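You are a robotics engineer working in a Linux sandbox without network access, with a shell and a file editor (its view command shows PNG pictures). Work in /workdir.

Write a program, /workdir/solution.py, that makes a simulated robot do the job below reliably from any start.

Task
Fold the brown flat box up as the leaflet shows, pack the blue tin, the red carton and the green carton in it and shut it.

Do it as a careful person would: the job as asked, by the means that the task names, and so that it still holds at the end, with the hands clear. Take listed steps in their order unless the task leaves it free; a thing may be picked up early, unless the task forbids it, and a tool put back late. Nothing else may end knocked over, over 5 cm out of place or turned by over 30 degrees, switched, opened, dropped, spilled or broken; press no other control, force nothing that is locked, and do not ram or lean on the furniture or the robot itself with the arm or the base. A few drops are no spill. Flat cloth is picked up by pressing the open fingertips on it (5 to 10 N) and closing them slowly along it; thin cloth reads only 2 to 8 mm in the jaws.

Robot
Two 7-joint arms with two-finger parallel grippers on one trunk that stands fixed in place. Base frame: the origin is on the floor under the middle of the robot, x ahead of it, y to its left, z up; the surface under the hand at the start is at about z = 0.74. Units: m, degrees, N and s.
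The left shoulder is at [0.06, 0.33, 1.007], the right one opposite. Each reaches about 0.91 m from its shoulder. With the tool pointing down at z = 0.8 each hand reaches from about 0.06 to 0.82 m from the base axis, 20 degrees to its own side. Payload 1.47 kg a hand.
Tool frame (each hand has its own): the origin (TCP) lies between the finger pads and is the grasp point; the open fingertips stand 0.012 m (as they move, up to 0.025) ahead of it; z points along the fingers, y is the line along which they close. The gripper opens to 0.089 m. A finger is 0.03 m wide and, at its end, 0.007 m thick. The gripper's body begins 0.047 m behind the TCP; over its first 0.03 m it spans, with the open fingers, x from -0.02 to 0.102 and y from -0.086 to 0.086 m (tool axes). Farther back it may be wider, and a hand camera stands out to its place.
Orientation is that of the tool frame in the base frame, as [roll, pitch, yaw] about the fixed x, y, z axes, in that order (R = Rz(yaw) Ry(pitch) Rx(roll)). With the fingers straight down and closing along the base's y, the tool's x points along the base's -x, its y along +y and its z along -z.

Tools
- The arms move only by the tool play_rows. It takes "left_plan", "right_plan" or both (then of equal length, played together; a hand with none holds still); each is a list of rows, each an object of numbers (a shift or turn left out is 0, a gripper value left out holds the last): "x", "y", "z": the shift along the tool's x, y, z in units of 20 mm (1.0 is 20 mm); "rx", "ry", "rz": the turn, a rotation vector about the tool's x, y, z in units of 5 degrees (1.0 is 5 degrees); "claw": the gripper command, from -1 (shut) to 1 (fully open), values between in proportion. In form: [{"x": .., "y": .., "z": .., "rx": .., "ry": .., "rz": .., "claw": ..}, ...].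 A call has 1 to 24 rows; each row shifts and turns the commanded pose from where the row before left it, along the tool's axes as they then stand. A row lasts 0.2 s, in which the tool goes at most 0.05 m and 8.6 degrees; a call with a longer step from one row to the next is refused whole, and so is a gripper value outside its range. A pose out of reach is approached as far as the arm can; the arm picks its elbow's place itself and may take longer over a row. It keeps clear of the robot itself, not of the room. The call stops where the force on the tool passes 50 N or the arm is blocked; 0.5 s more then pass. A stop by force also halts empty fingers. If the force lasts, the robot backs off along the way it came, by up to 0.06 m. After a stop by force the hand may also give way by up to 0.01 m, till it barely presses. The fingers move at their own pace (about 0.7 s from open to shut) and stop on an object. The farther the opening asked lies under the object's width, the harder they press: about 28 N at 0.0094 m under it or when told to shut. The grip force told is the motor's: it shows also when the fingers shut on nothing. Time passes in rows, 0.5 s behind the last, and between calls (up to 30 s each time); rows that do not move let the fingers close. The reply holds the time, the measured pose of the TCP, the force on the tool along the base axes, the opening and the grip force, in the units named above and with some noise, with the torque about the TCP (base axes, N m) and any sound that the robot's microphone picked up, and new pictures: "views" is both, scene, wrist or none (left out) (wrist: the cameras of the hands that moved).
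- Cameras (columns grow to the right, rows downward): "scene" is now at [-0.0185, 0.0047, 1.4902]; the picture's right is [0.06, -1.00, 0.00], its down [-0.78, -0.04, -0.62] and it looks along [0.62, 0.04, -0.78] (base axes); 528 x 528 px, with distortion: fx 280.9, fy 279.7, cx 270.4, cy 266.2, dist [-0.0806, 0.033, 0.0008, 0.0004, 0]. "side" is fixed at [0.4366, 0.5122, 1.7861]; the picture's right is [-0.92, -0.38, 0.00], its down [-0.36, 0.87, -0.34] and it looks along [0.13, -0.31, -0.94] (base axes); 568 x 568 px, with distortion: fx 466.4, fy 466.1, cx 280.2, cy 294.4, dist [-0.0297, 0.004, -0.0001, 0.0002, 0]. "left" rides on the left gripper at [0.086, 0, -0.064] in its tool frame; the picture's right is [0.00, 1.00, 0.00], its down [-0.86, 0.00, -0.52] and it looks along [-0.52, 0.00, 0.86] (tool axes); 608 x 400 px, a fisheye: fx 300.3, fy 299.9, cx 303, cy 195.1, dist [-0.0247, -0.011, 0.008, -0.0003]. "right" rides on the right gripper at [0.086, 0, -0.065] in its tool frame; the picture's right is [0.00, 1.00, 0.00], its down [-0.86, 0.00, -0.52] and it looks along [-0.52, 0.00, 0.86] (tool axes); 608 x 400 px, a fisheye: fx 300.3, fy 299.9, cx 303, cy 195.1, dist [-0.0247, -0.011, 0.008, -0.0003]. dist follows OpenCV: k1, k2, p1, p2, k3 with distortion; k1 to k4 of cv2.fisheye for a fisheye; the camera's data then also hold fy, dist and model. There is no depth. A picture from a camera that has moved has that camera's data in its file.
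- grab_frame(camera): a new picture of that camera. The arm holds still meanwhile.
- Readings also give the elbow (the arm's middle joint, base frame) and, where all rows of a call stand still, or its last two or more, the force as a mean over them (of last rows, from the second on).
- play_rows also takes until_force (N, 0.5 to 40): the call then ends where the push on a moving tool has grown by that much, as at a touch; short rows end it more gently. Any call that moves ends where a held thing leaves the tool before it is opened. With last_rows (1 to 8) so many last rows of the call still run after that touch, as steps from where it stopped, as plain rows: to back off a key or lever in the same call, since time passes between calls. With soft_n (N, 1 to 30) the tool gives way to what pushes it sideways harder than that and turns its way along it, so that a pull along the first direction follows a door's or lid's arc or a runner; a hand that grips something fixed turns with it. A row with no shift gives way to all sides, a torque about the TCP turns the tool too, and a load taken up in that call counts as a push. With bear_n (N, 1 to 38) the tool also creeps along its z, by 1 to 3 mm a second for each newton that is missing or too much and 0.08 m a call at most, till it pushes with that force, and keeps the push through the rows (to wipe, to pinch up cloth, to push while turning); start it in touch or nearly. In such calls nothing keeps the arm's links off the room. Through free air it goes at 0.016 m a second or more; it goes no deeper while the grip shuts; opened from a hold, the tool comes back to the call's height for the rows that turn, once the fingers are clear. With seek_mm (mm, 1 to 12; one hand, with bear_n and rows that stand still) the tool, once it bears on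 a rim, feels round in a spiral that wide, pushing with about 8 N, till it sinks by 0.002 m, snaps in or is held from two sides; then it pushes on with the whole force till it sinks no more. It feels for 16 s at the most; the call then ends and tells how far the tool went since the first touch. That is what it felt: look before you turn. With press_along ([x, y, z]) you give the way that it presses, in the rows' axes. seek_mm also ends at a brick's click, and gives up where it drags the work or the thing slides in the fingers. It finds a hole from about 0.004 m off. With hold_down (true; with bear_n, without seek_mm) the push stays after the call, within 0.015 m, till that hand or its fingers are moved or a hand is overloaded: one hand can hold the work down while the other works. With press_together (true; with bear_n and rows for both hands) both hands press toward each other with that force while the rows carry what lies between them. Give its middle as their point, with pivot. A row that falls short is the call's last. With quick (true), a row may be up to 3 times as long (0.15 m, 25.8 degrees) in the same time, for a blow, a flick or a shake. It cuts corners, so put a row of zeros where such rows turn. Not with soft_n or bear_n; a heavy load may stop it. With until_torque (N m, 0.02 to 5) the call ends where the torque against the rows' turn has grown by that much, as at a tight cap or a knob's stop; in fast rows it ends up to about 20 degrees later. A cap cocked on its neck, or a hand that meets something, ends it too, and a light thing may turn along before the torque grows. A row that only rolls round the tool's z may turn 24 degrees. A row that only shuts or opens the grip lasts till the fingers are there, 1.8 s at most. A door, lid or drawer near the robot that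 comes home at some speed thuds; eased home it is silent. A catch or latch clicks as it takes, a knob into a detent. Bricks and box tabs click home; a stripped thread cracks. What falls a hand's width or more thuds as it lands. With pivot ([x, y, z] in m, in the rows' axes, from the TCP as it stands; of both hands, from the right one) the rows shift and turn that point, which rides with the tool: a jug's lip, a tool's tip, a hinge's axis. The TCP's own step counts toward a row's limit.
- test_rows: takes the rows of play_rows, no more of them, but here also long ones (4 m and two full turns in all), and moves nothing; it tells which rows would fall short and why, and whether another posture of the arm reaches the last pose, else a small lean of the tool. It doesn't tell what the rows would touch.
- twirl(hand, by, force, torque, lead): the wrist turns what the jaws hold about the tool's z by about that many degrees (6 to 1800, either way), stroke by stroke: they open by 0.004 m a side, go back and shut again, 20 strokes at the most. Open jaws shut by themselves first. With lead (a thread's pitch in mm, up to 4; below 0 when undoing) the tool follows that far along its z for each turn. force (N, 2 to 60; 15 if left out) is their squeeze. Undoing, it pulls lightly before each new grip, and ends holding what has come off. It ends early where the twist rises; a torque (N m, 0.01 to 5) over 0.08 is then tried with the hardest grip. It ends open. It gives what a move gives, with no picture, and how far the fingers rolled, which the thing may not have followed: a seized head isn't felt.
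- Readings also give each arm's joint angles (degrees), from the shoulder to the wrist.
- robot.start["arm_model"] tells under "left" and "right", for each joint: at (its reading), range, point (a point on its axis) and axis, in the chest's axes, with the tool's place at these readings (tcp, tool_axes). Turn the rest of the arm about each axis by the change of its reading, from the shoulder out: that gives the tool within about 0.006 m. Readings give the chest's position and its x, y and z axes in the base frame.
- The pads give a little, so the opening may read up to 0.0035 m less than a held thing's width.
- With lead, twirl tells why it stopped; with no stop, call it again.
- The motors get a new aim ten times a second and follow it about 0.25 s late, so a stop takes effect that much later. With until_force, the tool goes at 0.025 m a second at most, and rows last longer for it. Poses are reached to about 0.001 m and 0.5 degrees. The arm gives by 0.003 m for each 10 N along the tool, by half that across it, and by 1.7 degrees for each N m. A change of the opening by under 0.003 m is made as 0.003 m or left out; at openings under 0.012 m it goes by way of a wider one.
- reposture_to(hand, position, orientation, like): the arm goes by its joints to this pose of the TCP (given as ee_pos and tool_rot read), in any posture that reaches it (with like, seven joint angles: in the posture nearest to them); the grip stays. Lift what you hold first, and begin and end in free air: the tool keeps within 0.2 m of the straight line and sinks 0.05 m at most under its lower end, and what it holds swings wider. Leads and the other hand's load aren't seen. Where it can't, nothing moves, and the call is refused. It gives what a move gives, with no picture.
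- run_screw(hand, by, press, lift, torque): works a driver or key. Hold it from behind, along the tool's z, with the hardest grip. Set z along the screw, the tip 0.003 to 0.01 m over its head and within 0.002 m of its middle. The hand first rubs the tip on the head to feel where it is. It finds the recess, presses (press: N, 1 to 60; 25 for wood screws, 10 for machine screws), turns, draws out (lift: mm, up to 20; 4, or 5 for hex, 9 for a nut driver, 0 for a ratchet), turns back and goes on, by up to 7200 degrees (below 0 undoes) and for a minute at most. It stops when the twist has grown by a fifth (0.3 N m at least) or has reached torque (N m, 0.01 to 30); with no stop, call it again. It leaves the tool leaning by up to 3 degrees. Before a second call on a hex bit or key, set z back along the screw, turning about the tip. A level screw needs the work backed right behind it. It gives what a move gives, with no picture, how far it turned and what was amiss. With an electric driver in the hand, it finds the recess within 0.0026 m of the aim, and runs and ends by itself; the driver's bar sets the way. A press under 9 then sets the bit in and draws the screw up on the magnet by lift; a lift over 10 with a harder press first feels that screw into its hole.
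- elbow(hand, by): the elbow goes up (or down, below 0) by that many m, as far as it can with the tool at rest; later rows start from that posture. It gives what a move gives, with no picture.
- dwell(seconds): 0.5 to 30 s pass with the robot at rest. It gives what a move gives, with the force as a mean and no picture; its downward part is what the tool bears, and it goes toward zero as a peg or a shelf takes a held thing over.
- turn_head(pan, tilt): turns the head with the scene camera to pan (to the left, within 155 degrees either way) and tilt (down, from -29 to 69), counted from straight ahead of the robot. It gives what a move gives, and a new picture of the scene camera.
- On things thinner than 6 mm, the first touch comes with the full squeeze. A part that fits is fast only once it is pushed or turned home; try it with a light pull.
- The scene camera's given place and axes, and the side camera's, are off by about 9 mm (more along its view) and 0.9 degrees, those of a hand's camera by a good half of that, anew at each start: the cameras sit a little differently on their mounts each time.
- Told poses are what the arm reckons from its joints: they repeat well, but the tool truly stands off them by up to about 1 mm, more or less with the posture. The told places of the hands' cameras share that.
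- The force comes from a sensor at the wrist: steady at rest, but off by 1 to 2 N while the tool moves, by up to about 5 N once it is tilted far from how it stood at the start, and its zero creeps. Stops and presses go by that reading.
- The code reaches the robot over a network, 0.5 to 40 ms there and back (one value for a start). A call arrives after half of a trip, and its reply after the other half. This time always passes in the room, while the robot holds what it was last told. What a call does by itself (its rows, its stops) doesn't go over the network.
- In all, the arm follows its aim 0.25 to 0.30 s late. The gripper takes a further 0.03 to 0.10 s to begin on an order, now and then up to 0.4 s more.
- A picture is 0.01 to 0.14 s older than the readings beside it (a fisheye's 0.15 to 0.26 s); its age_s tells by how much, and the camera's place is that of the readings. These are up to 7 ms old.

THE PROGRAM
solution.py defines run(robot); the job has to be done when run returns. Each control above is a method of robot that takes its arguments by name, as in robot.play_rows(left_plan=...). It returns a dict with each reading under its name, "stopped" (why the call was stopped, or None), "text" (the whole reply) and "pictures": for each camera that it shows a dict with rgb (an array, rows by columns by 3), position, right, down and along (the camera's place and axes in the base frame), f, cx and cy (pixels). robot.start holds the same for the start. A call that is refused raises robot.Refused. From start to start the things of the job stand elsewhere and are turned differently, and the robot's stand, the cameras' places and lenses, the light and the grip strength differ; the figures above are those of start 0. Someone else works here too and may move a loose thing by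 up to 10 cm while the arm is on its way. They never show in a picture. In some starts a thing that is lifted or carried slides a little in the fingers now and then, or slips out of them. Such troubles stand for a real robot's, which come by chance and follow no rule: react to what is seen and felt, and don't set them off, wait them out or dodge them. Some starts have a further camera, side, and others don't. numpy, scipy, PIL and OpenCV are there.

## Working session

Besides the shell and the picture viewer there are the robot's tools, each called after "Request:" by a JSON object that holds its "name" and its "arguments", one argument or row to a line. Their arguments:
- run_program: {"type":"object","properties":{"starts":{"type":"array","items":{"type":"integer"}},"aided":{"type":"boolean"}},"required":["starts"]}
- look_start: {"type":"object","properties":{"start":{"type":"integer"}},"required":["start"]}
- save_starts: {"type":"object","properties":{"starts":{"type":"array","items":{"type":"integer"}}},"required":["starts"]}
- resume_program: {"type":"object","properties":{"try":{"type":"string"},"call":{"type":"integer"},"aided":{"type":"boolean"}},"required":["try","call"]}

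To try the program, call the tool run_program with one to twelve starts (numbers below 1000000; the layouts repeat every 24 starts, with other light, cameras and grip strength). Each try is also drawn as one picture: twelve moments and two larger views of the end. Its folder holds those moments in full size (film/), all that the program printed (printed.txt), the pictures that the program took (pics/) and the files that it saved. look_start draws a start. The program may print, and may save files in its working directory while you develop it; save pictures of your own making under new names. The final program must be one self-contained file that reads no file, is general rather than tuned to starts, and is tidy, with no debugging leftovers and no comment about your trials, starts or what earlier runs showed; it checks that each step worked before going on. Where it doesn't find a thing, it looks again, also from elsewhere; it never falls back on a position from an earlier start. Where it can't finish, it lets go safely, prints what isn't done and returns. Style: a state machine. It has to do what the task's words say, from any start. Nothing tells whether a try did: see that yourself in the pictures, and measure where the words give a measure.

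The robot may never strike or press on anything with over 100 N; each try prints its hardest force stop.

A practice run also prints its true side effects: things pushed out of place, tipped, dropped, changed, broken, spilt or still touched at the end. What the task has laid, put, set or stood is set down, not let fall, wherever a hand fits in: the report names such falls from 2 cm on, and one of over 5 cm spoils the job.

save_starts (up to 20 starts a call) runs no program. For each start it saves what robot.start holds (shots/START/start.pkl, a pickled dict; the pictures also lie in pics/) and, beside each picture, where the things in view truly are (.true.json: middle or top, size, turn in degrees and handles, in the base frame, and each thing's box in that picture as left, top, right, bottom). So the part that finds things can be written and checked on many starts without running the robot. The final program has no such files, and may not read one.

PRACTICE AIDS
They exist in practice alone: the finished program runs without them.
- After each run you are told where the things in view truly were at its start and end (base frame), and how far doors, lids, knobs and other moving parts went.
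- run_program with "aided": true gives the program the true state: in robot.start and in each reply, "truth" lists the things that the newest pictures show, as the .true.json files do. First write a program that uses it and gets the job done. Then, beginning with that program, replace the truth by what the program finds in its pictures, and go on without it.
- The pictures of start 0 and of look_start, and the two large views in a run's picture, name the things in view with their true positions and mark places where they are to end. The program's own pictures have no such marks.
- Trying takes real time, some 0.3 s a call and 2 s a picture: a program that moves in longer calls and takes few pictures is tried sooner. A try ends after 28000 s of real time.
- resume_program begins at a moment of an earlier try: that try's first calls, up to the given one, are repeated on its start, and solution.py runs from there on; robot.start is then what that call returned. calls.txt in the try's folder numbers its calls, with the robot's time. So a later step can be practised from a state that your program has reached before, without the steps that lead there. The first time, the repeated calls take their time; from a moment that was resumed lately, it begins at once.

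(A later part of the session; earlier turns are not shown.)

```bash
cd /workdir; cat src/d_sight.py src/e_site.py src/g_run.py; cat B L
```

```text
# ------------------------------------------------------------------- sight

ROUGH = {"x": 30, "y": 30, "yaw": 5}      # how far the head camera may be wrong about the box


class View:
    """A picture, and the camera that took it."""

    def __init__(self, camera, picture):
        self.camera, self.lens = camera, picture
        self.pose = frame(np.column_stack([picture[axis] for axis in ("right", "down", "along")]),
                          1000 * np.array(picture["position"]))
        self.colour = cv2.GaussianBlur(picture["rgb"].astype(np.float32), (0, 0), 0.8)
        self.light = self.colour.mean(axis=2)
        self.warmth = (self.colour[..., 0] - self.colour[..., 2]) / (3 * self.light + 15)

    def project(self, points, mount):
        """The pixels of some points, with the camera shifted and turned on its mount."""
        pose = self.pose @ frame(Rotation.from_rotvec(np.radians(mount[3:])).as_matrix(), mount[:3])
        x, y, z = np.moveaxis(carry(np.linalg.inv(pose), points), -1, 0)
        lens, k = self.lens, self.lens["dist"]
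        if lens["model"] == "fisheye":
            radius = np.hypot(x, y) + 1e-9
            angle = np.minimum(np.arctan2(radius, z), 1.5)
            scale = angle * np.polyval([*k[3::-1], 1], angle ** 2) / radius
            u, v = x * scale, y * scale
        else:
            a, b = np.clip([x, y] / np.maximum(z, 1), -2, 2)
            square = a * a + b * b
            scale = np.polyval([k[4], k[1], k[0], 1], square)
            u = a * scale + 2 * k[2] * a * b + k[3] * (square + 2 * a * a)
            v = b * scale + 2 * k[3] * a * b + k[2] * (square + 2 * b * b)
        return np.stack([lens["cx"] + lens["f"] * u, lens["cy"] + lens["fy"] * v], axis=-1)


def sample(image, pixels):
    """An image's values at a grid of pixels; zero outside it."""
    return cv2.remap(image, pixels.astype(np.float32), None, cv2.INTER_LINEAR)


class Sight:
    """Finds the box in pictures by the edges of its card against things of a cooler colour."""

    def __init__(self):
        self.mounts = {camera: np.zeros(6) for camera in ("left", "right", "scene")}

    def silhouette(self, view, box):
        """The rim's points that are seen against the background, their pixels and normals."""
        layers = RIM + np.array([-1, 0, 1])[:, None, None] * Z * CARD / 2
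        pixels = view.project(folded(box, RIM_PANEL, np.r_[layers, [RIM + RIM_ALONG]]),
                              self.mounts[view.camera])
        covered = np.zeros(view.light.shape, np.uint8)
        for number in range(len(PANELS)):
            for outline in pixels[:3, RIM_PANEL == number]:
                cv2.fillPoly(covered, [np.int32(16 * outline)], 1, shift=4)
        along = pixels[3] - pixels[1]
        length = np.linalg.norm(along, axis=1, keepdims=True)
        size = np.array(covered.shape[::-1])
        found = []
        for side in (-1, 1):
            normal = side * along[:, ::-1] * (1, -1) / np.maximum(length, 1e-6)
            outer = np.argmax((pixels[:3] * normal).sum(axis=2), axis=0), np.arange(len(RIM))
            edge = pixels[outer]
            beside = sample(covered, edge[:, None] + normal[:, None] * np.c_[[2.5, 5, 8]])
            keep = ((length[:, 0] > 0.1) & ~beside.any(axis=1)
                    & (edge > 8).all(axis=1) & (edge < size - 8).all(axis=1))
            found.append((RIM_PANEL[keep], layers[outer][keep], edge[keep], normal[keep]))
        return [np.concatenate(column) for column in zip(*found)]

    def match(self, view, box, reach):
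        """The edges in the picture that lie within some pixels of the box's silhouette.

        Also gives the panels of all the silhouette's points that nothing black hides.
        """
        panels, points, pixels, normals = self.silhouette(view, box)
        offsets = np.arange(-reach - 3, reach + 3.1, 0.5)
        line = pixels[:, None] + normals[:, None] * offsets[:, None]
        if not len(line):
            return panels, points, pixels, normals, panels
        warmth, light = sample(view.warmth, line), sample(view.light, line)
        middle = offsets[4:-4]
        lit = np.minimum(light[:, :-8], light[:, 8:]) > 0.4 * np.percentile(light[:, 0], 60)
        drop = (warmth[:, 1:-7] - warmth[:, 7:-1]) * lit
        best = np.argmax((drop * np.exp(-0.5 * (middle / reach) ** 2))[:, 1:-1], axis=1) + 1
        before, peak, after = (drop[np.arange(len(best)), best + step] for step in (-1, 0, 1))
        offset = middle[best] + (before - after) / np.minimum(before - 2 * peak + after, -1e-6) / 4
        keep = (peak > 0.025) & (peak >= before) & (peak >= after) & (np.minimum(before, after) > 0)
        return (panels[keep], points[keep], (pixels + normals * offset[:, None])[keep],
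                normals[keep], panels[lit[:, len(middle) // 2]])

    def misses(self, view, box, matched):
        """By how many pixels the silhouette passes the edges that were matched to it."""
        panels, points, pixels, normals, _ = matched
        seen = view.project(folded(box, panels, points), self.mounts[view.camera])
        return ((seen - pixels) * normals).sum(axis=1)

    def solve(self, views, matches, box, guess, doubts, scale, cameras=()):
        """Adjusts the doubted figures of the box, and some cameras' mounts, to matched edges."""
        names = list(doubts)
        expected = np.r_[[guess[name] for name in names], np.zeros(6 * len(cameras))]
        spread = np.r_[list(doubts.values()), np.tile([6, 6, 6, 0.6, 0.6, 0.6], len(cameras))]

        def misses(values):
            box.update(zip(names, values))
            self.mounts.update(zip(cameras, values[len(names):].reshape(-1, 6)))
            return np.concatenate([self.misses(view, box, matched)
                                   for view, matched in zip(views, matches)])

        values = np.concatenate([[box[name] for name in names], *map(self.mounts.get, cameras)])
        start = misses(values)
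        slope = np.column_stack([misses(values + step) - start
                                 for step in 0.01 * np.diag(spread)]) / 0.01
        step, rest = np.zeros(len(values)), (expected - values) / spread
        for width in (4 * scale, 2 * scale, scale, scale):
            weighted = slope.T / (1 + ((start + slope @ step) / width) ** 2) / (1 + scale) ** 2
            stiffness = weighted @ slope + np.eye(len(values))
            step = np.linalg.solve(stiffness, rest - weighted @ start)
        misses(values + step * spread)

    def fit(self, views, guess, doubts, reaches=(24, 16, 10, 6, 4, 3)):
        """The box, near a guess, that suits the pictures best."""
        box = dict(guess)
        for reach in reaches:
            matches = [self.match(view, box, reach) for view in views]
            self.solve(views, matches, box, guess, doubts, reach / 5)
        return box

    def locate(self, views, guess, doubts):
        """As fit, but each doubted fold is first tried over its whole range."""
        def merit(box):
            hits, share = self.support(views, box, reach=6)
            return hits - 0.5 * (hits / share - hits) if hits else -np.inf

        box = self.fit(views, guess, {name: doubts[name] for name in ("x", "y", "yaw")})
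        for name in [name for name in doubts if name in PANELS]:
            angles = guess[name] + np.arange(-3, 3.01, 5 / doubts[name]) * doubts[name]
            box = max((dict(box, **{name: angle}) for angle in angles if angle > -6), key=merit)
        return self.fit(views, box, doubts, (16, 10, 6, 4, 3))

    def support(self, views, box, names=PANELS, reach=3):
        """How many points of these panels' silhouettes lie on edges, and what share that is."""
        numbers = [list(PANELS).index(name) for name in names]
        hits = total = 0
        for view in views:
            matched = self.match(view, box, reach)
            close = abs(self.misses(view, box, matched)) < 0.7 * reach
            hits += np.isin(matched[0][close], numbers).sum()
            total += np.isin(matched[4], numbers).sum()
        return hits, hits / max(total, 1)

    def calibrate(self, views, guess):
        """Finds how the cameras sit on their mounts, from several views of the flat blank."""
        cameras = sorted({view.camera for view in views})
        matches = [self.match(view, self.fit([view], guess, ROUGH, (36, 24, 16, 10, 6)), 5)
                   for view in views]
        box = dict(guess)
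        for reach in (6, 4, 3):
            self.solve(views, matches, box, guess, ROUGH, reach / 5, cameras)
            matches = [self.match(view, box, reach) for view in views]
        return box

    def from_above(self, view, image, height, middle, size, pitch):
        """An image laid out on a square of a level plane, and the places of its pixels."""
        steps = np.arange(-size / 2, size / 2, pitch)
        places = np.dstack(np.meshgrid(middle[0] + steps, middle[1] + steps, height, indexing="ij"))
        return sample(image, view.project(places, self.mounts[view.camera])), places

    def search(self, view, box, yaws, radius):
        """The box, looked for as far around as that: by its shape in warm colours, then by edges."""
        pitch, half = 6, 65
        middle = np.array([box["x"], box["y"]])
        warmth, places = self.from_above(view, cv2.blur(view.warmth, (3, 3)), TABLE, middle,
                                         2 * (radius + half * pitch), pitch)
        table = np.percentile(warmth[np.linalg.norm(places[..., :2] - (550, 100), axis=2) < 350], 25)
        card = np.float32((warmth > table + 0.022) & (warmth < table + 0.2))
        eye, found = view.pose[:3, 3], []
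        for yaw in yaws:
            rays = folded(dict(box, yaw=yaw), RIM_PANEL, RIM) - eye
            cast = (eye + rays * (TABLE - eye[2]) / rays[:, 2:])[:, :2] - middle
            shape = np.zeros((2 * half + 1,) * 2, np.float32)
            for number in range(len(PANELS)):
                outline = cast[RIM_PANEL == number, ::-1] / pitch + half
                cv2.fillPoly(shape, [np.int32(16 * outline)], 1, shift=4)
            ring = cv2.dilate(shape, np.ones((9, 9))) - shape
            scores = cv2.matchTemplate(card, shape / shape.sum() - ring / ring.sum(), cv2.TM_CCORR)
            _, score, _, (column, row) = cv2.minMaxLoc(scores)
            x, y, _ = places[row + half, column + half]
            found.append((score, dict(box, x=x, y=y, yaw=yaw)))
        found.sort(key=lambda candidate: -candidate[0])
        boxes = [self.fit([view], guess, ROUGH, (8, 5, 3)) for _, guess in found[:10]]
        return max(boxes, key=lambda box: self.support([view], box)[0])

    def find_goods(self, view, name, near, radius):
        """The middle and the heading of one of the goods, by its colour and its size, or None."""
        (length, width, height), _ = GOODS[name]
        red, green, blue = np.moveaxis(np.log(view.colour + 4), -1, 0)
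        tint = {"red carton": red - np.maximum(green, blue) - 0.2,
                "green carton": green - np.maximum(red, blue),
                "blue tin": blue - red + 0.25}[name]
        pitch = radius / 200
        layers = [self.from_above(view, tint, TABLE + 4 + z, near, 2 * radius, pitch)
                  for z in (0, height)]
        lettering = np.ones((int(4 / pitch) * 2 + 1,) * 2)
        solid = np.minimum(*[cv2.morphologyEx(layer, cv2.MORPH_CLOSE, lettering)
                             for layer, _ in layers])
        places, found = np.float32(layers[0][1][..., :2]), []
        for least in np.arange(0.04, 0.8, 0.025):
            for outline in cv2.findContours(np.uint8(solid > least), cv2.RETR_LIST,
                                            cv2.CHAIN_APPROX_SIMPLE)[0]:
                points = places[outline[:, 0, 1], outline[:, 0, 0]]
                middle, sides, angle = cv2.minAreaRect(points)
                misfit = np.array([max(sides) / length, min(sides) / width,
                                   cv2.contourArea(points, True) / (np.prod(sides) + 1)]) - 1
                if abs(misfit).max() < 0.22:
                    found.append((1 / (0.05 + np.linalg.norm(misfit)), np.array(middle),
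                                  angle + 90 * (sides[0] < sides[1])))
        if not found:
            return None
        merits, middles, angles = map(np.array, zip(*found))
        alike = np.linalg.norm(middles[:, None] - middles, axis=2) < 10
        weights = alike[np.argmax(alike @ merits)] * merits ** 2
        return weights @ middles / weights.sum(), heading(level(2 * angles)[:2] @ weights) / 2


# ------------------------------------------------------- room on the table

def patch(*rectangles):
    """Points 20 mm apart at most that fill some rectangles (x from, x to, y from, y to)."""
    return [(x, y, 0) for x0, x1, y0, y1 in rectangles
            for x in np.linspace(x0, x1, (x1 - x0) // 20 + 2)
            for y in np.linspace(y0, y1, (y1 - y0) // 20 + 2)]


def stances(*hands):
    """Poses of a hand, each from its fingertips' place, its lean and that lean's heading."""
    return np.array([place(point, pointing(0, lean, toward)) for point, lean, toward in hands])


# What a stage of the work needs round the box: free room for the card and the hands, the
# table under some points, and the most cramped and stretched poses of each arm in reach.
FOLDING = {
    "free": patch((-135, 140, 130, 325), (-150, 175, -140, 200), (175, 190, -100, 100),
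                  (-100, 100, -185, -140), (-15, 70, -225, -185)),
    "borne": [(-70, -80, 0), (-60, 80, 0), (0, -195, 0)],
    "left": stances(((-134, 116, 20), 38, 98), ((-55, -76, 56), 25, 90), ((165, -25, 70), 0, 0),
                    ((140, 116, 60), 16, 72)),
    "right": stances(((-30, -170, 90), 50, -90), ((-30, -130, 20), 30, 90), ((140, -116, 60), 16, -72)),
}
LIDDING = {
    "free": patch((-135, 140, -115, 325), (-20, 20, 325, 470)),
    "borne": [(-110, -85, 0), (-110, 85, 0), (-10, 330, 0)],
    "left": stances(((-125, 220, 120), 35, 100), ((-129, 197, 70), 0, 0), ((125, 240, 150), 30, 80)),
    "right": stances(((0, -90, 48), 35, -90), ((0, 39, 100), 0, 0), ((53, -28, 100), 0, 0)),
}
REACH = {"left": (185, 605), "right": (290, 615)}     # from the shoulder to the forearm's end


def laid(sites, points):
    """Where points in the box's frame are with the box at each site (rows of x, y and yaw)."""
    (x, y, yaw), (u, v, w) = sites.T[..., None], np.transpose(points)
    return np.dstack(np.broadcast_arrays(x + u * cos(yaw) - v * sin(yaw),
                                         y + u * sin(yaw) + v * cos(yaw), TABLE + w))


class Room:
    """What lies and stands round the blank, from the head camera's picture of the table."""

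    PITCH = 4

    def __init__(self, sight, view, box, shoulders):
        self.shoulders = shoulders
        self.goods = {name: sight.find_goods(view, name, (450, -50), 400) for name in GOODS}
        tones, places = sight.from_above(view, np.dstack([np.log(view.light + 10), 4 * view.warmth]),
                                         TABLE, (500, 100), 1600, self.PITCH)
        self.corner = places[0, 0, :2]
        edges = np.linalg.norm(np.dstack(np.gradient(tones, axis=(0, 1))), axis=2) > 0.068

        blank, rim = np.zeros(edges.shape, np.uint8), self.cells(folded(box, RIM_PANEL, RIM))
        for number in range(len(PANELS)):
            cv2.fillPoly(blank, [rim[RIM_PANEL == number, ::-1]], 1)
        seen, eye = cv2.dilate(blank, np.ones((7, 7))) == 0, view.pose[:3, 3]
        for shoulder in shoulders.values():
            hidden = eye + (shoulder - eye) * (TABLE - eye[2]) / (shoulder[2] - eye[2])
            seen &= np.linalg.norm(places - hidden, axis=2) > 230

        ahead = seen & (abs(places[..., 1]) < 350)
        lines = (cv2.dilate(np.uint8(edges), np.ones((3, 1))) & ahead).sum(axis=1)
        x = places[:, 0, 0]
        rims = x[(x < box["x"] - 60) & (lines > 0.85 * ahead.sum(axis=1))]
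        self.brink = max(rims - 2 * self.PITCH, default=box["x"] - 150)
        edges &= seen & (places[..., 0] > self.brink + 4 * self.PITCH)
        self.clearance = self.PITCH * cv2.distanceTransform(np.uint8(~edges), cv2.DIST_L2, 5)

    def cells(self, points):
        return np.int32(np.round((points[..., :2] - self.corner) / self.PITCH))

    def crowding(self, sites, points, margin):
        """How badly, at each site, these points come within a margin of other things."""
        rows, columns = np.moveaxis(self.cells(laid(sites, points)), -1, 0)
        short = np.clip(1 - self.clearance[rows, columns] / margin, 0, 1) ** 2
        return 30 * short.max(axis=1) + short.sum(axis=1)

    def site(self, box, needs):
        """The best place for the box that it can be slid to from where it is."""
        here = np.array([box["x"], box["y"], box["yaw"]])
        sites = np.mgrid[300:620:8, 0:320:10, -30:31:3].reshape(3, -1).T
        cost = abs(sites - here) @ (0.004, 0.004, 0.02)
        cost += (np.clip(self.brink - laid(sites, needs["borne"])[..., 0], 0, None) ** 2).sum(1) / 25
        for side, (least, most) in REACH.items():
            wrists = [laid(sites, needs[side][:, :3] @ (0, 0, back - WRIST, 1)) for back in (0, 1)]
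            arm = wrists[0] - self.shoulders[side]
            along = (arm * (wrists[1] - wrists[0])).sum(axis=2)
            reach = np.hypot(along, np.sqrt((arm ** 2).sum(axis=2) - along ** 2) - WRIST_OFFSET)
            cost += ((reach - np.clip(reach, least, most)) ** 2).sum(axis=1) / 100
        sites, cost = sites[cost < cost.min() + 60], cost[cost < cost.min() + 60]
        cost += self.crowding(sites, needs["free"], 28)
        card = carry(np.linalg.inv(standing(box)), folded(box, RIM_PANEL, RIM))[::4]
        for part in (0.25, 0.5, 0.75):
            cost += self.crowding(here + part * (sites - here), card, 8) / 3
        return dict(zip(("x", "y", "yaw"), map(float, sites[np.argmin(cost)])))


# ------------------------------------------------------- the state machine

STEPS = [
    ("find the flat box", Job.find_blank),
    ("fold the near side", Job.fold_side, NEAR),
    ("slide the blank into free room", Job.slide_blank),
    ("fold the far side", Job.fold_side, FAR),
    ("fold the far back ear", Job.fold_ear, FAR, BACK),
    ("fold the near back ear", Job.fold_ear, NEAR, BACK),
    ("fold the far front ear", Job.fold_ear, FAR, FRONT),
    ("fold the near front ear", Job.fold_ear, NEAR, FRONT),
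    ("raise the front wall", Job.raise_front),
    ("bend the inner wall", Job.bend_inner_wall),
    ("roll the front wall over", Job.roll_over),
    ("slide the tray", Job.slide_tray),
    ("raise the back wall", Job.raise_back),
    ("bend the near wing", Job.bend_wing, NEAR),
    ("bend the far wing", Job.bend_wing, FAR),
    ("fold the flap", Job.bend_flap),
    ("fold the far wing", Job.flatten_wing, FAR),
    ("fold the near wing", Job.flatten_wing, NEAR),
    ("pack the blue tin", Job.pack, "blue tin"),
    ("pack the red carton", Job.pack, "red carton"),
    ("pack the green carton", Job.pack, "green carton"),
    ("shut the lid", Job.shut),
]
TRIES = 4


def run(robot):
    job, step, state = Job(robot), 0, "work"
    while state != "end":
        name, action, *arguments = STEPS[step]
        try:
            if state == "work":
                action(job, *arguments)
                step, job.attempt = step + 1, 0
                state = "work" if step < len(STEPS) else "end"
            elif state == "let go":
                job.let_go()
                state = "look again" if job.room else "work"
            elif state == "look again":
                job.find_again()
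                state = "work"
        except Trouble as trouble:
            print(f"Trouble in '{name}': {trouble}")
            job.attempt += 1
            state = "let go" if job.attempt < TRIES else "end"
    job.let_go()
    for name, *_ in STEPS[step:]:
        print(f"Not done: {name}")
#!/usr/bin/env python3
"""./B final | ./B [until=N] [tries=N] [from=RUN:STEP] [x=extra.py]"""
import sys,glob,pickle,zlib,base64,os,subprocess
os.chdir('/workdir'); s=''.join(open(f).read() for f in sorted(glob.glob('src/?_*.py')))
o=dict(a.split('=') for a in sys.argv[1:] if '=' in a)
if 'final' not in sys.argv:
    s+=open('dev/debug.py').read()+f"UNTIL={o.get('until',99)}\nTRIES={o.get('tries','TRIES')}\n"
    if 'from' in o:
        r,i=o['from'].split(':'); st=pickle.loads(zlib.decompress(open(f'runs/{r}/states.pkl','rb').read()))[int(i)]
        s+=f"RESUME={base64.b64encode(zlib.compress(pickle.dumps(st)))!r}\n"; print('resume',r,'call',st['n'])
    if 'x' in o: s+=open(o['x']).read()
open('solution.py','w').write(s); subprocess.run('python3 -c "import solution"; date',shell=True)
#!/bin/bash
# show the logs of the newest run (all its starts); args: run prefix (or -), grep pattern
N=$1; if [ -z "$N" ] || [ "$N" = - ]; then N=$(ls /workdir/runs | tail -1 | cut -d_ -f1); fi
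for D in /workdir/runs/${N}*; do [ -d $D ] || continue; echo "## $D"; F=$(find $D -name log.txt); [ -n "$F" ] && grep -E "${2:-.}" $F | cut -c1-250; done
```

```bash
cd /workdir; cat dev/debug.py; ls runs
```

```text
# ---- development only
import time, sys, pickle, zlib, base64, traceback, builtins
np.set_printoptions(precision=1, suppress=True, linewidth=220)
_T0=time.time(); _LOG=None
def log(*a):
    global _LOG
    _LOG=_LOG or open('log.txt','w'); _LOG.write(' '.join(str(x) for x in a)+'\n'); _LOG.flush()
def print(*a): log('!!',*a); builtins.print(*a)
NAMES={'left side':'near side','right side':'far side','left front ear':'near front ear','right front ear':'far front ear','left back ear':'near back ear','right back ear':'far back ear','front wall':'front wall','wall top':'wall top','inner wall':'inner wall','back wall':'back wall','lid':'lid','left lid wing':'near wing','right lid wing':'far wing','lid flap':'flap'}
SHORT=dict(zip(NAMES.values(),'NS FS NFE FFE NBE FBE FW WT IW BW LID NW FWG FL'.split()))
class D: T={}; ang={}; shown={}; n=0; job=None; box=None; looks=[]; last=np.zeros(3); step=''
def true_box():
    T=D.T; P=[];Q=[]
    for k,p in (('left side',(-101.5,0)),('right side',(101.5,0)),('front wall',(0,-81.6)),('back wall',(0,81.6))):
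        if 'brown flat box '+k in T: P.append(p); Q.append(np.array(T['brown flat box '+k]['pivot'][:2])*1000)
    b=T['brown flat box']; P.append((0,0)); Q.append(np.array(b['centre'][:2])*1000)
    P=np.array(P,float);Q=np.array(Q); p=P-P.mean(0); q=Q-Q.mean(0)
    yaw=np.degrees(np.arctan2((p[:,0]*q[:,1]-p[:,1]*q[:,0]).sum(),(p*q).sum())) if len(P)>2 else b['yaw']
    x,y=Q.mean(0)-turn(Z,yaw)[:2,:2]@P.mean(0); return dict(x=x,y=y,yaw=yaw)
def note_truth(r):
    if 'truth' not in r: return ''
    D.T={t['name']:t for t in r['truth']}; out=''
    if 'brown flat box' in D.T: D.box=true_box()
    for k,v in NAMES.items():
        if 'brown flat box '+k in D.T: D.ang[v]=D.T['brown flat box '+k]['now']
    if D.box and 'brown flat box lid' in D.T and 'brown flat box back wall' not in D.T:
        p,c=(carry(np.linalg.inv(standing(D.box)),1000*np.array(D.T['brown flat box lid'][k])) for k in('pivot','centre'))
        D.ang['back wall']=heading((c-p)[1:])-D.ang['lid']
    for v,a in D.ang.items():
        if abs(a-D.shown.get(v,0))>1.4: D.shown[v]=a; out+=f" {SHORT[v]}={a:.0f}"
    if 'brown flat box' in D.T and D.job.box:
        d=np.linalg.inv(standing(D.job.box))@standing(D.box); e=np.r_[d[:2,3],heading(d[:,0])]; b=D.T['brown flat box']
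        if abs(e-D.last).max()>1.2: D.last=e; out+=f" box{e}"
        out+=(f" tilt{b['tilt']}" if b['tilt'] else '')
    return out
_call=Body.call
def _logged(self,name,**a):
    r=_call(self,name,**a); D.n+=1
    f=sys._getframe(1); names=[]
    while f: names.append(f.f_code.co_name); f=f.f_back
    names=[n for n in names if n not in('play','call','_logged','_step','run','<lambda>','_look','<listcomp>')]
    s=f"{D.n} {names[0][:6]}/{names[1][:8]} t{self.reading['time']:.0f}"
    if name=='grab_frame': s+=' pic '+a['camera']
    else:
        I=np.linalg.inv(standing(D.job.box)) if D.job.box else shift(0,0,-740)
        for h in (self.left,self.right):
            F=I[:3,:3]@h.force
            if h.side+'_plan' in a or np.linalg.norm(F)>2.5 and not h.pressing or name=='dwell' and a['seconds']>1:
                s+=f" {h.side[0].upper() if h.side+'_plan' in a else h.side[0]}{carry(I@h.pose,(0,0,tip_ahead(h.opening)))} F{F}"+(f" w{h.opening:.1f}" if h.opening>.8 else '')
                q=np.array(h.read('joint angles'))
                if abs(q[[0,2,4,6]]).max()>168 or q[3]>174 or q[3]<50: s+=f" q{q.round().astype(int)}"
    extra=[l for l in r['text'].split('\n') if l and not l.startswith(('time','left_','right_','chest','head ','stopped','left joints','right joints')) and name not in('grab_frame','turn_head')]
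    log(' '.join(s.split()).replace('[ ','['),('TOUCH' if 'as was asked' in r['stopped'] else 'STOP '+r['stopped']) if r.get('stopped') else '',extra or '','|'+note_truth(r))
    return r
Body.call=_logged
def keep(**k):
    k['views']=[(v.camera,dict(v.lens,rgb=cv2.imencode('.png',v.lens['rgb'])[1])) for v in k['views']]
    D.looks.append(dict(k,n=D.n,step=D.step,mounts=dict(D.job.sight.mounts),true=dict(D.ang,**(D.box or {})),T=D.T)); pickle.dump(D.looks,open('looks.pkl','wb'))
_locate=Sight.locate
def _loc(self,views,guess,doubts):
    box=_locate(self,views,guess,doubts); keep(views=views,guess=dict(guess),doubts=doubts,box=dict(box)); true=dict(D.ang,**(D.box or {})); h,sh=self.support(views,box)
    log(f'LOOK {len(D.looks)-1} {h}/{sh:.2f}',*[f"{SHORT.get(k,k)} {guess[k]:.0f}>{box[k]:.1f}"+(f"({box[k]-true[k]:+.1f})" if k in true else '') for k in doubts]); return box
Sight.locate=_loc
_cal=Sight.calibrate
def _c(self,views,guess):
    box=_cal(self,views,guess); keep(views=views,guess=guess,box=dict(box),doubts=None)
    log('CAL',*[f"{k} {box[k]:.1f}"+(f"({box[k]-D.box[k]:+.1f})" if D.box else '') for k in ROUGH],[round(self.support([v],box)[1],2) for v in views]); return box
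Sight.calibrate=_c
_fg=Sight.find_goods
def _f(self,view,name,near,radius):
    g=_fg(self,view,name,near,radius); t=D.T.get(name)
    if D.job.room: keep(views=[view],name=name,near=near,radius=radius,doubts=None)
    log('GOODS',name,g and (g[0],round(g[1])),g and t and (g[0]-1000*np.array(t['centre'][:2]),round(wrap(2*(g[1]-t['yaw']))/2,1))); return g
Sight.find_goods=_f
_site=Room.site
def _s(self,box,needs): p=_site(self,box,needs); log('SITE',p,'brink',self.brink); return p
Room.site=_s
RESUME=None; UNTIL=99; SAVED={}
_ji=Job.__init__
def _j(self,robot):
    D.job=self
    if RESUME:
        st=pickle.loads(zlib.decompress(base64.b64decode(RESUME))); robot.start={**st['reading'],**robot.start}
    _ji(self,robot)
    if RESUME:
        self.box,self.sight.mounts,self.source,D.n,D.ang,D.box=st['box'],st['mounts'],st['source'],st['n'],st['ang'],st['tbox']; D.shown=dict(D.ang)
        self.room=Room.__new__(Room); self.room.__dict__.update(st['room']); D.first=st['i']
        for h,(aim,p) in zip(self.body.hands,st['hands']): h.aim,h.pressing=aim,p
    note_truth(robot.start)
Job.__init__=_j
class Enough(BaseException): pass
def _wrap(i,name,action):
    def _step(job,*a):
        if i<getattr(D,'first',0): return
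        D.first=0
        if i>UNTIL: raise Enough
        D.step=name; log(f'== {i} {name} call {D.n} try {job.attempt} real {time.time()-_T0:.0f}')
        if job.room and not job.attempt:
            SAVED[i]=dict(i=i,n=D.n,box=dict(job.box),mounts=dict(job.sight.mounts),source=job.source,room=dict(job.room.__dict__,clearance=np.uint8(np.minimum(job.room.clearance,255)),goods=dict(job.room.goods)),hands=[(h.aim,h.pressing) for h in job.body.hands],ang=dict(D.ang),tbox=D.box,reading={k:v for k,v in job.body.reading.items() if k not in('pictures','truth')})
            open('states.pkl','wb').write(zlib.compress(pickle.dumps(SAVED)))
        action(job,*a)
    return _step
STEPS=[(s[0],_wrap(i,s[0],s[1]),*s[2:]) for i,s in enumerate(STEPS)]
_run=run
def run(robot):
    try: _run(robot)
    except Enough: pass
    except Exception: log('!! CRASH',traceback.format_exc())
    log('END',{SHORT[k]:round(v) for k,v in D.ang.items()},'real',round(time.time()-_T0))
003_start17
004_start16
005_start16
006_start16
007_start16
008_start16
008_start17
009_start16
009_start17
010_start16
011_start16
012_start16
013_start16
014_start16
015_start16
016_start16
017_start16
018_start16
019_start16
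020_start16
021_start16
022_start16
023_start16
024_start16
025_start16
026_start16
027_start16
028_start16
029_start16
030_start16
031_start16
032_start16
033_start16
034_start16
035_start16
036_start0
036_start12
036_start14
036_start15
036_start17
036_start18
036_start2
036_start23
036_start4
036_start5
036_start6
036_start9
```

```bash
cd /workdir; ./B tries=2 until=4
```

```text
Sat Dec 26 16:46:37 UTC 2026
```

Request:
{"name": "run_program", "arguments": {
  "starts": [16,17,0,18],
  "aided": true
}}

```text
start 16: the program ran to its end; ended at 77 s after 47 calls; force stops 1, the hardest at 50 N; side effects: none; picture: runs/037_start16/film.png
truly, at the start (base frame, m): brown flat box middle [0.449, 0.211, 0.741], turned 0.0 degrees; blue tin middle [0.43, -0.228, 0.755], turned -11.0 degrees; brown flat box inside top [0.449, 0.213, 0.743], turned 0.0 degrees; red carton middle [0.449, -0.146, 0.756], turned -16.0 degrees; green carton middle [0.467, -0.07, 0.755], turned -16.0 degrees; goods board middle [0.448, -0.152, 0.743], turned -13.0 degrees; brown flat box left side middle [0.323, 0.211, 0.741], turned to 0.0 degrees (shut 90.0, open 0.0); brown flat box front wall middle [0.449, 0.105, 0.741], turned to -0.0 degrees (shut 90.0, open 0.0); brown flat box back wall middle [0.449, 0.317, 0.741], turned to -0.0 degrees (shut 90.0, open 0.0); brown flat box wall top middle [0.449, 0.078, 0.741], turned to -0.0 degrees (shut 90.0, open 0.0); brown flat box left front ear middle [0.323, 0.104, 0.741], turned to -0.0 degrees (shut 90.0, open 0.0); brown flat box left back ear middle [0.324, 0.316, 0.741], turned to 0.0 degrees (shut 90.0, open 0.0); brown flat box inner wall middle [0.449, 0.051, 0.741], turned to 0.0 degrees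 (shut 90.0, open 0.0); brown flat box right side middle [0.575, 0.211, 0.741], turned to 0.0 degrees (shut 90.0, open 0.0); brown flat box right front ear middle [0.574, 0.103, 0.741], turned to -0.0 degrees (shut 90.0, open 0.0); brown flat box right back ear middle [0.574, 0.316, 0.741], turned to 0.0 degrees (shut 90.0, open 0.0)
truly, at the end (base frame, m): brown flat box middle [0.454, 0.212, 0.742], turned 0.0 degrees; blue tin middle [0.43, -0.228, 0.755], turned -11.0 degrees; brown flat box inside top [0.454, 0.214, 0.743], turned 0.0 degrees; red carton middle [0.449, -0.146, 0.756], turned -16.0 degrees; green carton middle [0.467, -0.07, 0.755], turned -16.0 degrees; brown flat box right side middle [0.58, 0.212, 0.742], turned to 0.1 degrees (shut 90.0, open 0.0); brown flat box back wall middle [0.454, 0.318, 0.742], turned to -0.0 degrees (shut 90.0, open 0.0); brown flat box right back ear middle [0.579, 0.318, 0.742], turned to 0.1 degrees (shut 90.0, open 0.0); brown flat box front wall middle [0.454, 0.107, 0.742], turned to 0.0 degrees (shut 90.0, open 0.0); brown flat box right front ear middle [0.579, 0.105, 0.742], turned to 0.0 degrees (shut 90.0, open 0.0); brown flat box wall top middle [0.454, 0.079, 0.742], turned to -0.0 degrees (shut 90.0, open 0.0); brown flat box left side middle [0.328, 0.212, 0.742], turned to 0.0 degrees (shut 90.0, open 0.0); brown flat box inner wall middle [0.454, 0.052, 0.742], turned to -0.0 degrees (shut 90.0, open 0.0); brown flat box left front ear middle [0.328, 0.105, 0.742], turned to 0.1 degrees (shut 90.0, open 0.0); brown flat box lid middle [0.454, 0.419, 0.741], turned to 0.0 degrees (shut 90.0, open 0.0); brown flat box left back ear middle [0.328, 0.318, 0.742], turned to 0.2 degrees (shut 90.0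, open 0.0)
truly, parts that move: brown flat box left side turns from 90 (shut) to 0 (open) degrees: 0 at the start, 0 to 0 on the way, 0 at the end; brown flat box front wall turns from 90 (shut) to 0 (open) degrees: -0 at the start, -0 to -0 on the way, 0 at the end; brown flat box back wall turns from 90 (shut) to 0 (open) degrees: -0 at the start, -0 to 0.1 on the way, -0 at the end; brown flat box wall top turns from 90 (shut) to 0 (open) degrees: -0 at the start, -0 to -0 on the way, -0 at the end; brown flat box left front ear turns from 90 (shut) to 0 (open) degrees: -0 at the start, -0 to 0.1 on the way, 0.1 at the end; brown flat box left back ear turns from 90 (shut) to 0 (open) degrees: 0 at the start, 0 to 0.2 on the way, 0.2 at the end; brown flat box inner wall turns from 90 (shut) to 0 (open) degrees: 0 at the start, 0 to 0 on the way, -0 at the end; brown flat box right side turns from 90 (shut) to 0 (open) degrees: 0 at the start, 0 to 0.1 on the way, 0.1 at the end
Trouble in 'fold the near side': stopped in row 4 (left hand): the force on the tool passed its limit at 50 N (the readings are from after the stop); the commanded pose is now the measured one
Trouble in 'fold the near side': the right hand fell short of a pose
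Not done: fold the near side
Not done: slide the blank into free room
Not done: fold the far side
Not done: fold the far back ear
Not done: fold the near back ear
Not done: fold the far front ear
Not done: fold the near front ear
Not done: raise the front wall
Not done: bend the inner wall
Not done: roll the front wall over
Not done: slide the tray
Not done: raise the back wall
Not done: bend the near wing
Not done: bend the far wing
Not done: fold the flap
Not done: fold the far wing
Not done: fold the near wing
Not done: pack the blue tin
Not done: pack the red carton
Not done: pack the green carton
Not done: shut the lid

start 17: the program ran to its end; ended at 95 s after 56 calls; force stops 0; side effects: none; picture: runs/037_start17/film.png
truly, at the start (base frame, m): brown flat box middle [0.425, 0.197, 0.741], turned 0.0 degrees; blue tin middle [0.257, -0.141, 0.755], turned -79.0 degrees; brown flat box inside top [0.425, 0.199, 0.743], turned 0.0 degrees; red carton middle [0.34, -0.128, 0.756], turned -84.0 degrees; green carton middle [0.417, -0.115, 0.755], turned -84.0 degrees; brown flat box back wall middle [0.424, 0.303, 0.741], turned to -0.0 degrees (shut 90.0, open 0.0); brown flat box left side middle [0.299, 0.197, 0.741], turned to 0.0 degrees (shut 90.0, open 0.0); brown flat box front wall middle [0.425, 0.091, 0.741], turned to -0.0 degrees (shut 90.0, open 0.0); goods board middle [0.334, -0.128, 0.743], turned -81.0 degrees; brown flat box right side middle [0.551, 0.198, 0.741], turned to 0.0 degrees (shut 90.0, open 0.0); brown flat box wall top middle [0.426, 0.064, 0.741], turned to -0.0 degrees (shut 90.0, open 0.0); brown flat box left back ear middle [0.299, 0.302, 0.741], turned to 0.0 degrees (shut 90.0, open 0.0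); brown flat box left front ear middle [0.3, 0.089, 0.741], turned to -0.0 degrees (shut 90.0, open 0.0); brown flat box right back ear middle [0.55, 0.303, 0.741], turned to 0.0 degrees (shut 90.0, open 0.0); box leaflet middle [0.691, 0.187, 0.873], turned -99.0 degrees; brown flat box inner wall middle [0.426, 0.037, 0.741], turned to -0.0 degrees (shut 90.0, open 0.0)
truly, at the end (base frame, m): brown flat box middle [0.431, 0.2, 0.741], turned 0.0 degrees; blue tin middle [0.257, -0.141, 0.755], turned -79.0 degrees; brown flat box inside top [0.431, 0.201, 0.743], turned 0.0 degrees; red carton middle [0.34, -0.128, 0.756], turned -84.0 degrees; green carton middle [0.417, -0.115, 0.755], turned -84.0 degrees; brown flat box right side middle [0.556, 0.201, 0.742], turned to 0.1 degrees (shut 90.0, open 0.0); brown flat box back wall middle [0.43, 0.305, 0.741], turned to 0.0 degrees (shut 90.0, open 0.0); brown flat box right back ear middle [0.555, 0.306, 0.742], turned to 0.1 degrees (shut 90.0, open 0.0); brown flat box front wall middle [0.432, 0.094, 0.742], turned to 0.0 degrees (shut 90.0, open 0.0); brown flat box right front ear middle [0.557, 0.093, 0.742], turned to 0.1 degrees (shut 90.0, open 0.0); brown flat box wall top middle [0.432, 0.066, 0.742], turned to -0.0 degrees (shut 90.0, open 0.0); brown flat box left side middle [0.305, 0.199, 0.742], turned to 0.0 degrees (shut 90.0, open 0.0); brown flat box inner wall middle [0.432, 0.04, 0.742], turned to -0.0 degrees (shut 90.0, open 0.0); brown flat box lid middle [0.429, 0.406, 0.741], turned to -0.0 degrees (shut 90.0, open 0.0); brown flat box left back ear middle [0.304, 0.304, 0.742], turned to 0.2 degrees (shut 90.0, open 0.0); box leaflet middle [0.691, 0.187, 0.873], turned -99.0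 degrees
truly, parts that move: brown flat box back wall turns from 90 (shut) to 0 (open) degrees: -0 at the start, -0 to 0.1 on the way, 0 at the end; brown flat box left side turns from 90 (shut) to 0 (open) degrees: 0 at the start, 0 to 0 on the way, 0 at the end; brown flat box front wall turns from 90 (shut) to 0 (open) degrees: -0 at the start, -0 to -0 on the way, 0 at the end; brown flat box right side turns from 90 (shut) to 0 (open) degrees: 0 at the start, 0 to 0.1 on the way, 0.1 at the end; brown flat box wall top turns from 90 (shut) to 0 (open) degrees: -0 at the start, -0 to -0 on the way, -0 at the end; brown flat box left back ear turns from 90 (shut) to 0 (open) degrees: 0 at the start, 0 to 0.2 on the way, 0.2 at the end; brown flat box left front ear turns from 90 (shut) to 0 (open) degrees: -0 at the start, -0 to -0 on the way, 0 at the end; brown flat box right back ear turns from 90 (shut) to 0 (open) degrees: 0 at the start, 0 to 0.1 on the way, 0.1 at the end
Trouble in 'fold the near side': the box is not seen where it was
Trouble in 'fold the near side': the right hand fell short of a pose
Not done: fold the near side
Not done: slide the blank into free room
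Not done: fold the far side
Not done: fold the far back ear
Not done: fold the near back ear
Not done: fold the far front ear
Not done: fold the near front ear
Not done: raise the front wall
Not done: bend the inner wall
Not done: roll the front wall over
Not done: slide the tray
Not done: raise the back wall
Not done: bend the near wing
Not done: bend the far wing
Not done: fold the flap
Not done: fold the far wing
Not done: fold the near wing
Not done: pack the blue tin
Not done: pack the red carton
Not done: pack the green carton
Not done: shut the lid

start 0: the program ran to its end; ended at 66 s after 41 calls; force stops 1, the hardest at 50 N; side effects: none; picture: runs/037_start0/film.png
truly, at the start (base frame, m): brown flat box middle [0.608, 0.269, 0.741], turned 26.0 degrees; blue tin middle [0.591, -0.067, 0.755], turned 179.0 degrees; brown flat box inside top [0.607, 0.271, 0.743], turned 26.0 degrees; red carton middle [0.587, -0.15, 0.756], turned 174.0 degrees; green carton middle [0.583, -0.228, 0.755], turned 174.0 degrees; brown flat box left back ear middle [0.449, 0.309, 0.741], turned to 0.0 degrees (shut 90.0, open 0.0); goods board middle [0.587, -0.144, 0.743], turned 177.0 degrees; brown flat box left side middle [0.495, 0.214, 0.741], turned to 0.0 degrees (shut 90.0, open 0.0); brown flat box left lid wing middle [0.412, 0.407, 0.741], turned to 0.0 degrees (shut 90.0, open 0.0); brown flat box back wall middle [0.561, 0.364, 0.741], turned to -0.0 degrees (shut 90.0, open 0.0); brown flat box lid middle [0.517, 0.455, 0.741], turned to -0.0 degrees (shut 90.0, open 0.0); brown flat box left front ear middle [0.542, 0.118, 0.741], turned to -0.0 degrees (shut 90.0, open 0.0); brown flat box lid flap middle [0.475, 0.541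, 0.741], turned to 0.0 degrees (shut 90.0, open 0.0); brown flat box front wall middle [0.654, 0.174, 0.741], turned to -0.0 degrees (shut 90.0, open 0.0); brown flat box right back ear middle [0.674, 0.419, 0.741], turned to 0.0 degrees (shut 90.0, open 0.0); brown flat box wall top middle [0.666, 0.149, 0.741], turned to -0.0 degrees (shut 90.0, open 0.0)
truly, at the end (base frame, m): brown flat box middle [0.614, 0.27, 0.741], turned 26.0 degrees; blue tin middle [0.591, -0.067, 0.755], turned 179.0 degrees; brown flat box inside top [0.613, 0.272, 0.743], turned 26.0 degrees; red carton middle [0.587, -0.15, 0.756], turned 174.0 degrees; green carton middle [0.583, -0.228, 0.755], turned 174.0 degrees; brown flat box left front ear middle [0.547, 0.119, 0.742], turned to 0.1 degrees (shut 90.0, open 0.0); brown flat box wall top middle [0.671, 0.15, 0.742], turned to -0.0 degrees (shut 90.0, open 0.0); brown flat box front wall middle [0.66, 0.175, 0.742], turned to 0.0 degrees (shut 90.0, open 0.0); brown flat box inner wall middle [0.683, 0.126, 0.742], turned to -0.0 degrees (shut 90.0, open 0.0); brown flat box left side middle [0.5, 0.216, 0.742], turned to 0.0 degrees (shut 90.0, open 0.0); brown flat box right front ear middle [0.773, 0.228, 0.742], turned to 0.1 degrees (shut 90.0, open 0.0); brown flat box left back ear middle [0.455, 0.311, 0.742], turned to 0.2 degrees (shut 90.0, open 0.0); brown flat box back wall middle [0.568, 0.366, 0.742], turned to 0.0 degrees (shut 90.0, open 0.0); brown flat box right side middle [0.727, 0.325, 0.742], turned to 0.1 degrees (shut 90.0, open 0.0); goods board middle [0.587, -0.144, 0.743], turned 177.0 degrees; brown flat box left lid wing middle [0.419, 0.409, 0.742], turned to 0.0 degrees (shut 90.0, open 0.0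)
truly, parts that move: brown flat box left back ear turns from 90 (shut) to 0 (open) degrees: 0 at the start, 0 to 0.2 on the way, 0.2 at the end; brown flat box left side turns from 90 (shut) to 0 (open) degrees: 0 at the start, 0 to 0 on the way, 0 at the end; brown flat box left lid wing turns from 90 (shut) to 0 (open) degrees: 0 at the start, 0 to 0 on the way, 0 at the end; brown flat box back wall turns from 90 (shut) to 0 (open) degrees: -0 at the start, -0 to 0.1 on the way, 0 at the end; brown flat box lid turns from 90 (shut) to 0 (open) degrees: -0 at the start, -0.1 to -0 on the way, -0 at the end; brown flat box left front ear turns from 90 (shut) to 0 (open) degrees: -0 at the start, -0 to 0.1 on the way, 0.1 at the end; brown flat box lid flap turns from 90 (shut) to 0 (open) degrees: 0 at the start, 0 to 0 on the way, 0 at the end; brown flat box front wall turns from 90 (shut) to 0 (open) degrees: -0 at the start, -0 to -0 on the way, 0 at the end
Trouble in 'fold the near side': stopped in row 5 (left hand): the force on the tool passed its limit at 50 N (the readings are from after the stop); the commanded pose is now the measured one
Trouble in 'fold the near side': the right hand fell short of a pose
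Not done: fold the near side
Not done: slide the blank into free room
Not done: fold the far side
Not done: fold the far back ear
Not done: fold the near back ear
Not done: fold the far front ear
Not done: fold the near front ear
Not done: raise the front wall
Not done: bend the inner wall
Not done: roll the front wall over
Not done: slide the tray
Not done: raise the back wall
Not done: bend the near wing
Not done: bend the far wing
Not done: fold the flap
Not done: fold the far wing
Not done: fold the near wing
Not done: pack the blue tin
Not done: pack the red carton
Not done: pack the green carton
Not done: shut the lid

start 18: the program ran to its end; ended at 105 s after 59 calls; force stops 0; side effects: none; picture: runs/037_start18/film.png
truly, at the start (base frame, m): brown flat box middle [0.457, 0.169, 0.741], turned -37.0 degrees; blue tin middle [0.372, -0.126, 0.755], turned -91.0 degrees; brown flat box inside top [0.458, 0.17, 0.743], turned -37.0 degrees; red carton middle [0.456, -0.131, 0.756], turned -96.0 degrees; green carton middle [0.534, -0.136, 0.755], turned -96.0 degrees; goods board middle [0.45, -0.131, 0.743], turned -93.0 degrees; brown flat box left side middle [0.357, 0.245, 0.741], turned to 0.0 degrees (shut 90.0, open 0.0); brown flat box front wall middle [0.393, 0.085, 0.741], turned to -0.0 degrees (shut 90.0, open 0.0); brown flat box back wall middle [0.521, 0.253, 0.741], turned to -0.0 degrees (shut 90.0, open 0.0); brown flat box wall top middle [0.376, 0.063, 0.741], turned to -0.0 degrees (shut 90.0, open 0.0); brown flat box left front ear middle [0.292, 0.159, 0.741], turned to -0.0 degrees (shut 90.0, open 0.0); brown flat box left back ear middle [0.42, 0.328, 0.741], turned to 0.0 degrees (shut 90.0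, open 0.0); brown flat box inner wall middle [0.36, 0.041, 0.741], turned to 0.0 degrees (shut 90.0, open 0.0); brown flat box right side middle [0.557, 0.093, 0.741], turned to 0.0 degrees (shut 90.0, open 0.0); brown flat box right front ear middle [0.492, 0.007, 0.741], turned to -0.0 degrees (shut 90.0, open 0.0); brown flat box right back ear middle [0.62, 0.177, 0.741], turned to 0.0 degrees (shut 90.0, open 0.0)
truly, at the end (base frame, m): brown flat box middle [0.46, 0.167, 0.742], turned -37.0 degrees; blue tin middle [0.372, -0.126, 0.755], turned -91.0 degrees; brown flat box inside top [0.461, 0.168, 0.743], turned -37.0 degrees; red carton middle [0.456, -0.131, 0.756], turned -96.0 degrees; green carton middle [0.534, -0.136, 0.755], turned -96.0 degrees; brown flat box left lid wing middle [0.494, 0.404, 0.741], turned to -0.0 degrees (shut 90.0, open 0.0); brown flat box left side middle [0.36, 0.243, 0.742], turned to 0.7 degrees (shut 90.0, open 0.0); brown flat box left front ear middle [0.295, 0.157, 0.742], turned to 0.2 degrees (shut 90.0, open 0.0); brown flat box lid middle [0.584, 0.332, 0.741], turned to 0.0 degrees (shut 90.0, open 0.0); brown flat box lid flap middle [0.642, 0.408, 0.741], turned to -0.0 degrees (shut 90.0, open 0.0); brown flat box left back ear middle [0.423, 0.326, 0.742], turned to 0.3 degrees (shut 90.0, open 0.0); brown flat box front wall middle [0.396, 0.082, 0.742], turned to 0.0 degrees (shut 90.0, open 0.0); brown flat box wall top middle [0.38, 0.061, 0.742], turned to -0.0 degrees (shut 90.0, open 0.0); brown flat box back wall middle [0.524, 0.251, 0.742], turned to -0.0 degrees (shut 90.0, open 0.0); brown flat box inner wall middle [0.364, 0.039, 0.742], turned to -0.0 degrees (shut 90.0, open 0.0); blue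 t-shirt middle [0.683, 0.625, 0.764], its own corners (two of the hem, then the upper outer ends) [[0.691, 0.596, 0.741], [0.703, 0.617, 0.741], [0.66, 0.674, 0.741], [0.764, 0.609, 0.747]], the middle of its top edge [0.623, 0.624, 0.75], 23% lying open
truly, parts that move: brown flat box left side turns from 90 (shut) to 0 (open) degrees: 0 at the start, 0 to 0.8 on the way, 0.7 at the end; brown flat box front wall turns from 90 (shut) to 0 (open) degrees: -0 at the start, -0 to -0 on the way, 0 at the end; brown flat box back wall turns from 90 (shut) to 0 (open) degrees: -0 at the start, -0 to 0.1 on the way, -0 at the end; brown flat box wall top turns from 90 (shut) to 0 (open) degrees: -0 at the start, -0 to -0 on the way, -0 at the end; brown flat box left front ear turns from 90 (shut) to 0 (open) degrees: -0 at the start, -0 to 0.2 on the way, 0.2 at the end; brown flat box left back ear turns from 90 (shut) to 0 (open) degrees: 0 at the start, 0 to 0.3 on the way, 0.3 at the end; brown flat box inner wall turns from 90 (shut) to 0 (open) degrees: 0 at the start, 0 to 0 on the way, -0 at the end; brown flat box right side turns from 90 (shut) to 0 (open) degrees: 0 at the start, 0 to 0.1 on the way, 0.1 at the end
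Trouble in 'slide the blank into free room': the near side is not between the fingers
Trouble in 'slide the blank into free room': the near side is not between the fingers
Not done: slide the blank into free room
Not done: fold the far side
Not done: fold the far back ear
Not done: fold the near back ear
Not done: fold the far front ear
Not done: fold the near front ear
Not done: raise the front wall
Not done: bend the inner wall
Not done: roll the front wall over
Not done: slide the tray
Not done: raise the back wall
Not done: bend the near wing
Not done: bend the far wing
Not done: fold the flap
Not done: fold the far wing
Not done: fold the near wing
Not done: pack the blue tin
Not done: pack the red carton
Not done: pack the green carton
Not done: shut the lid
```

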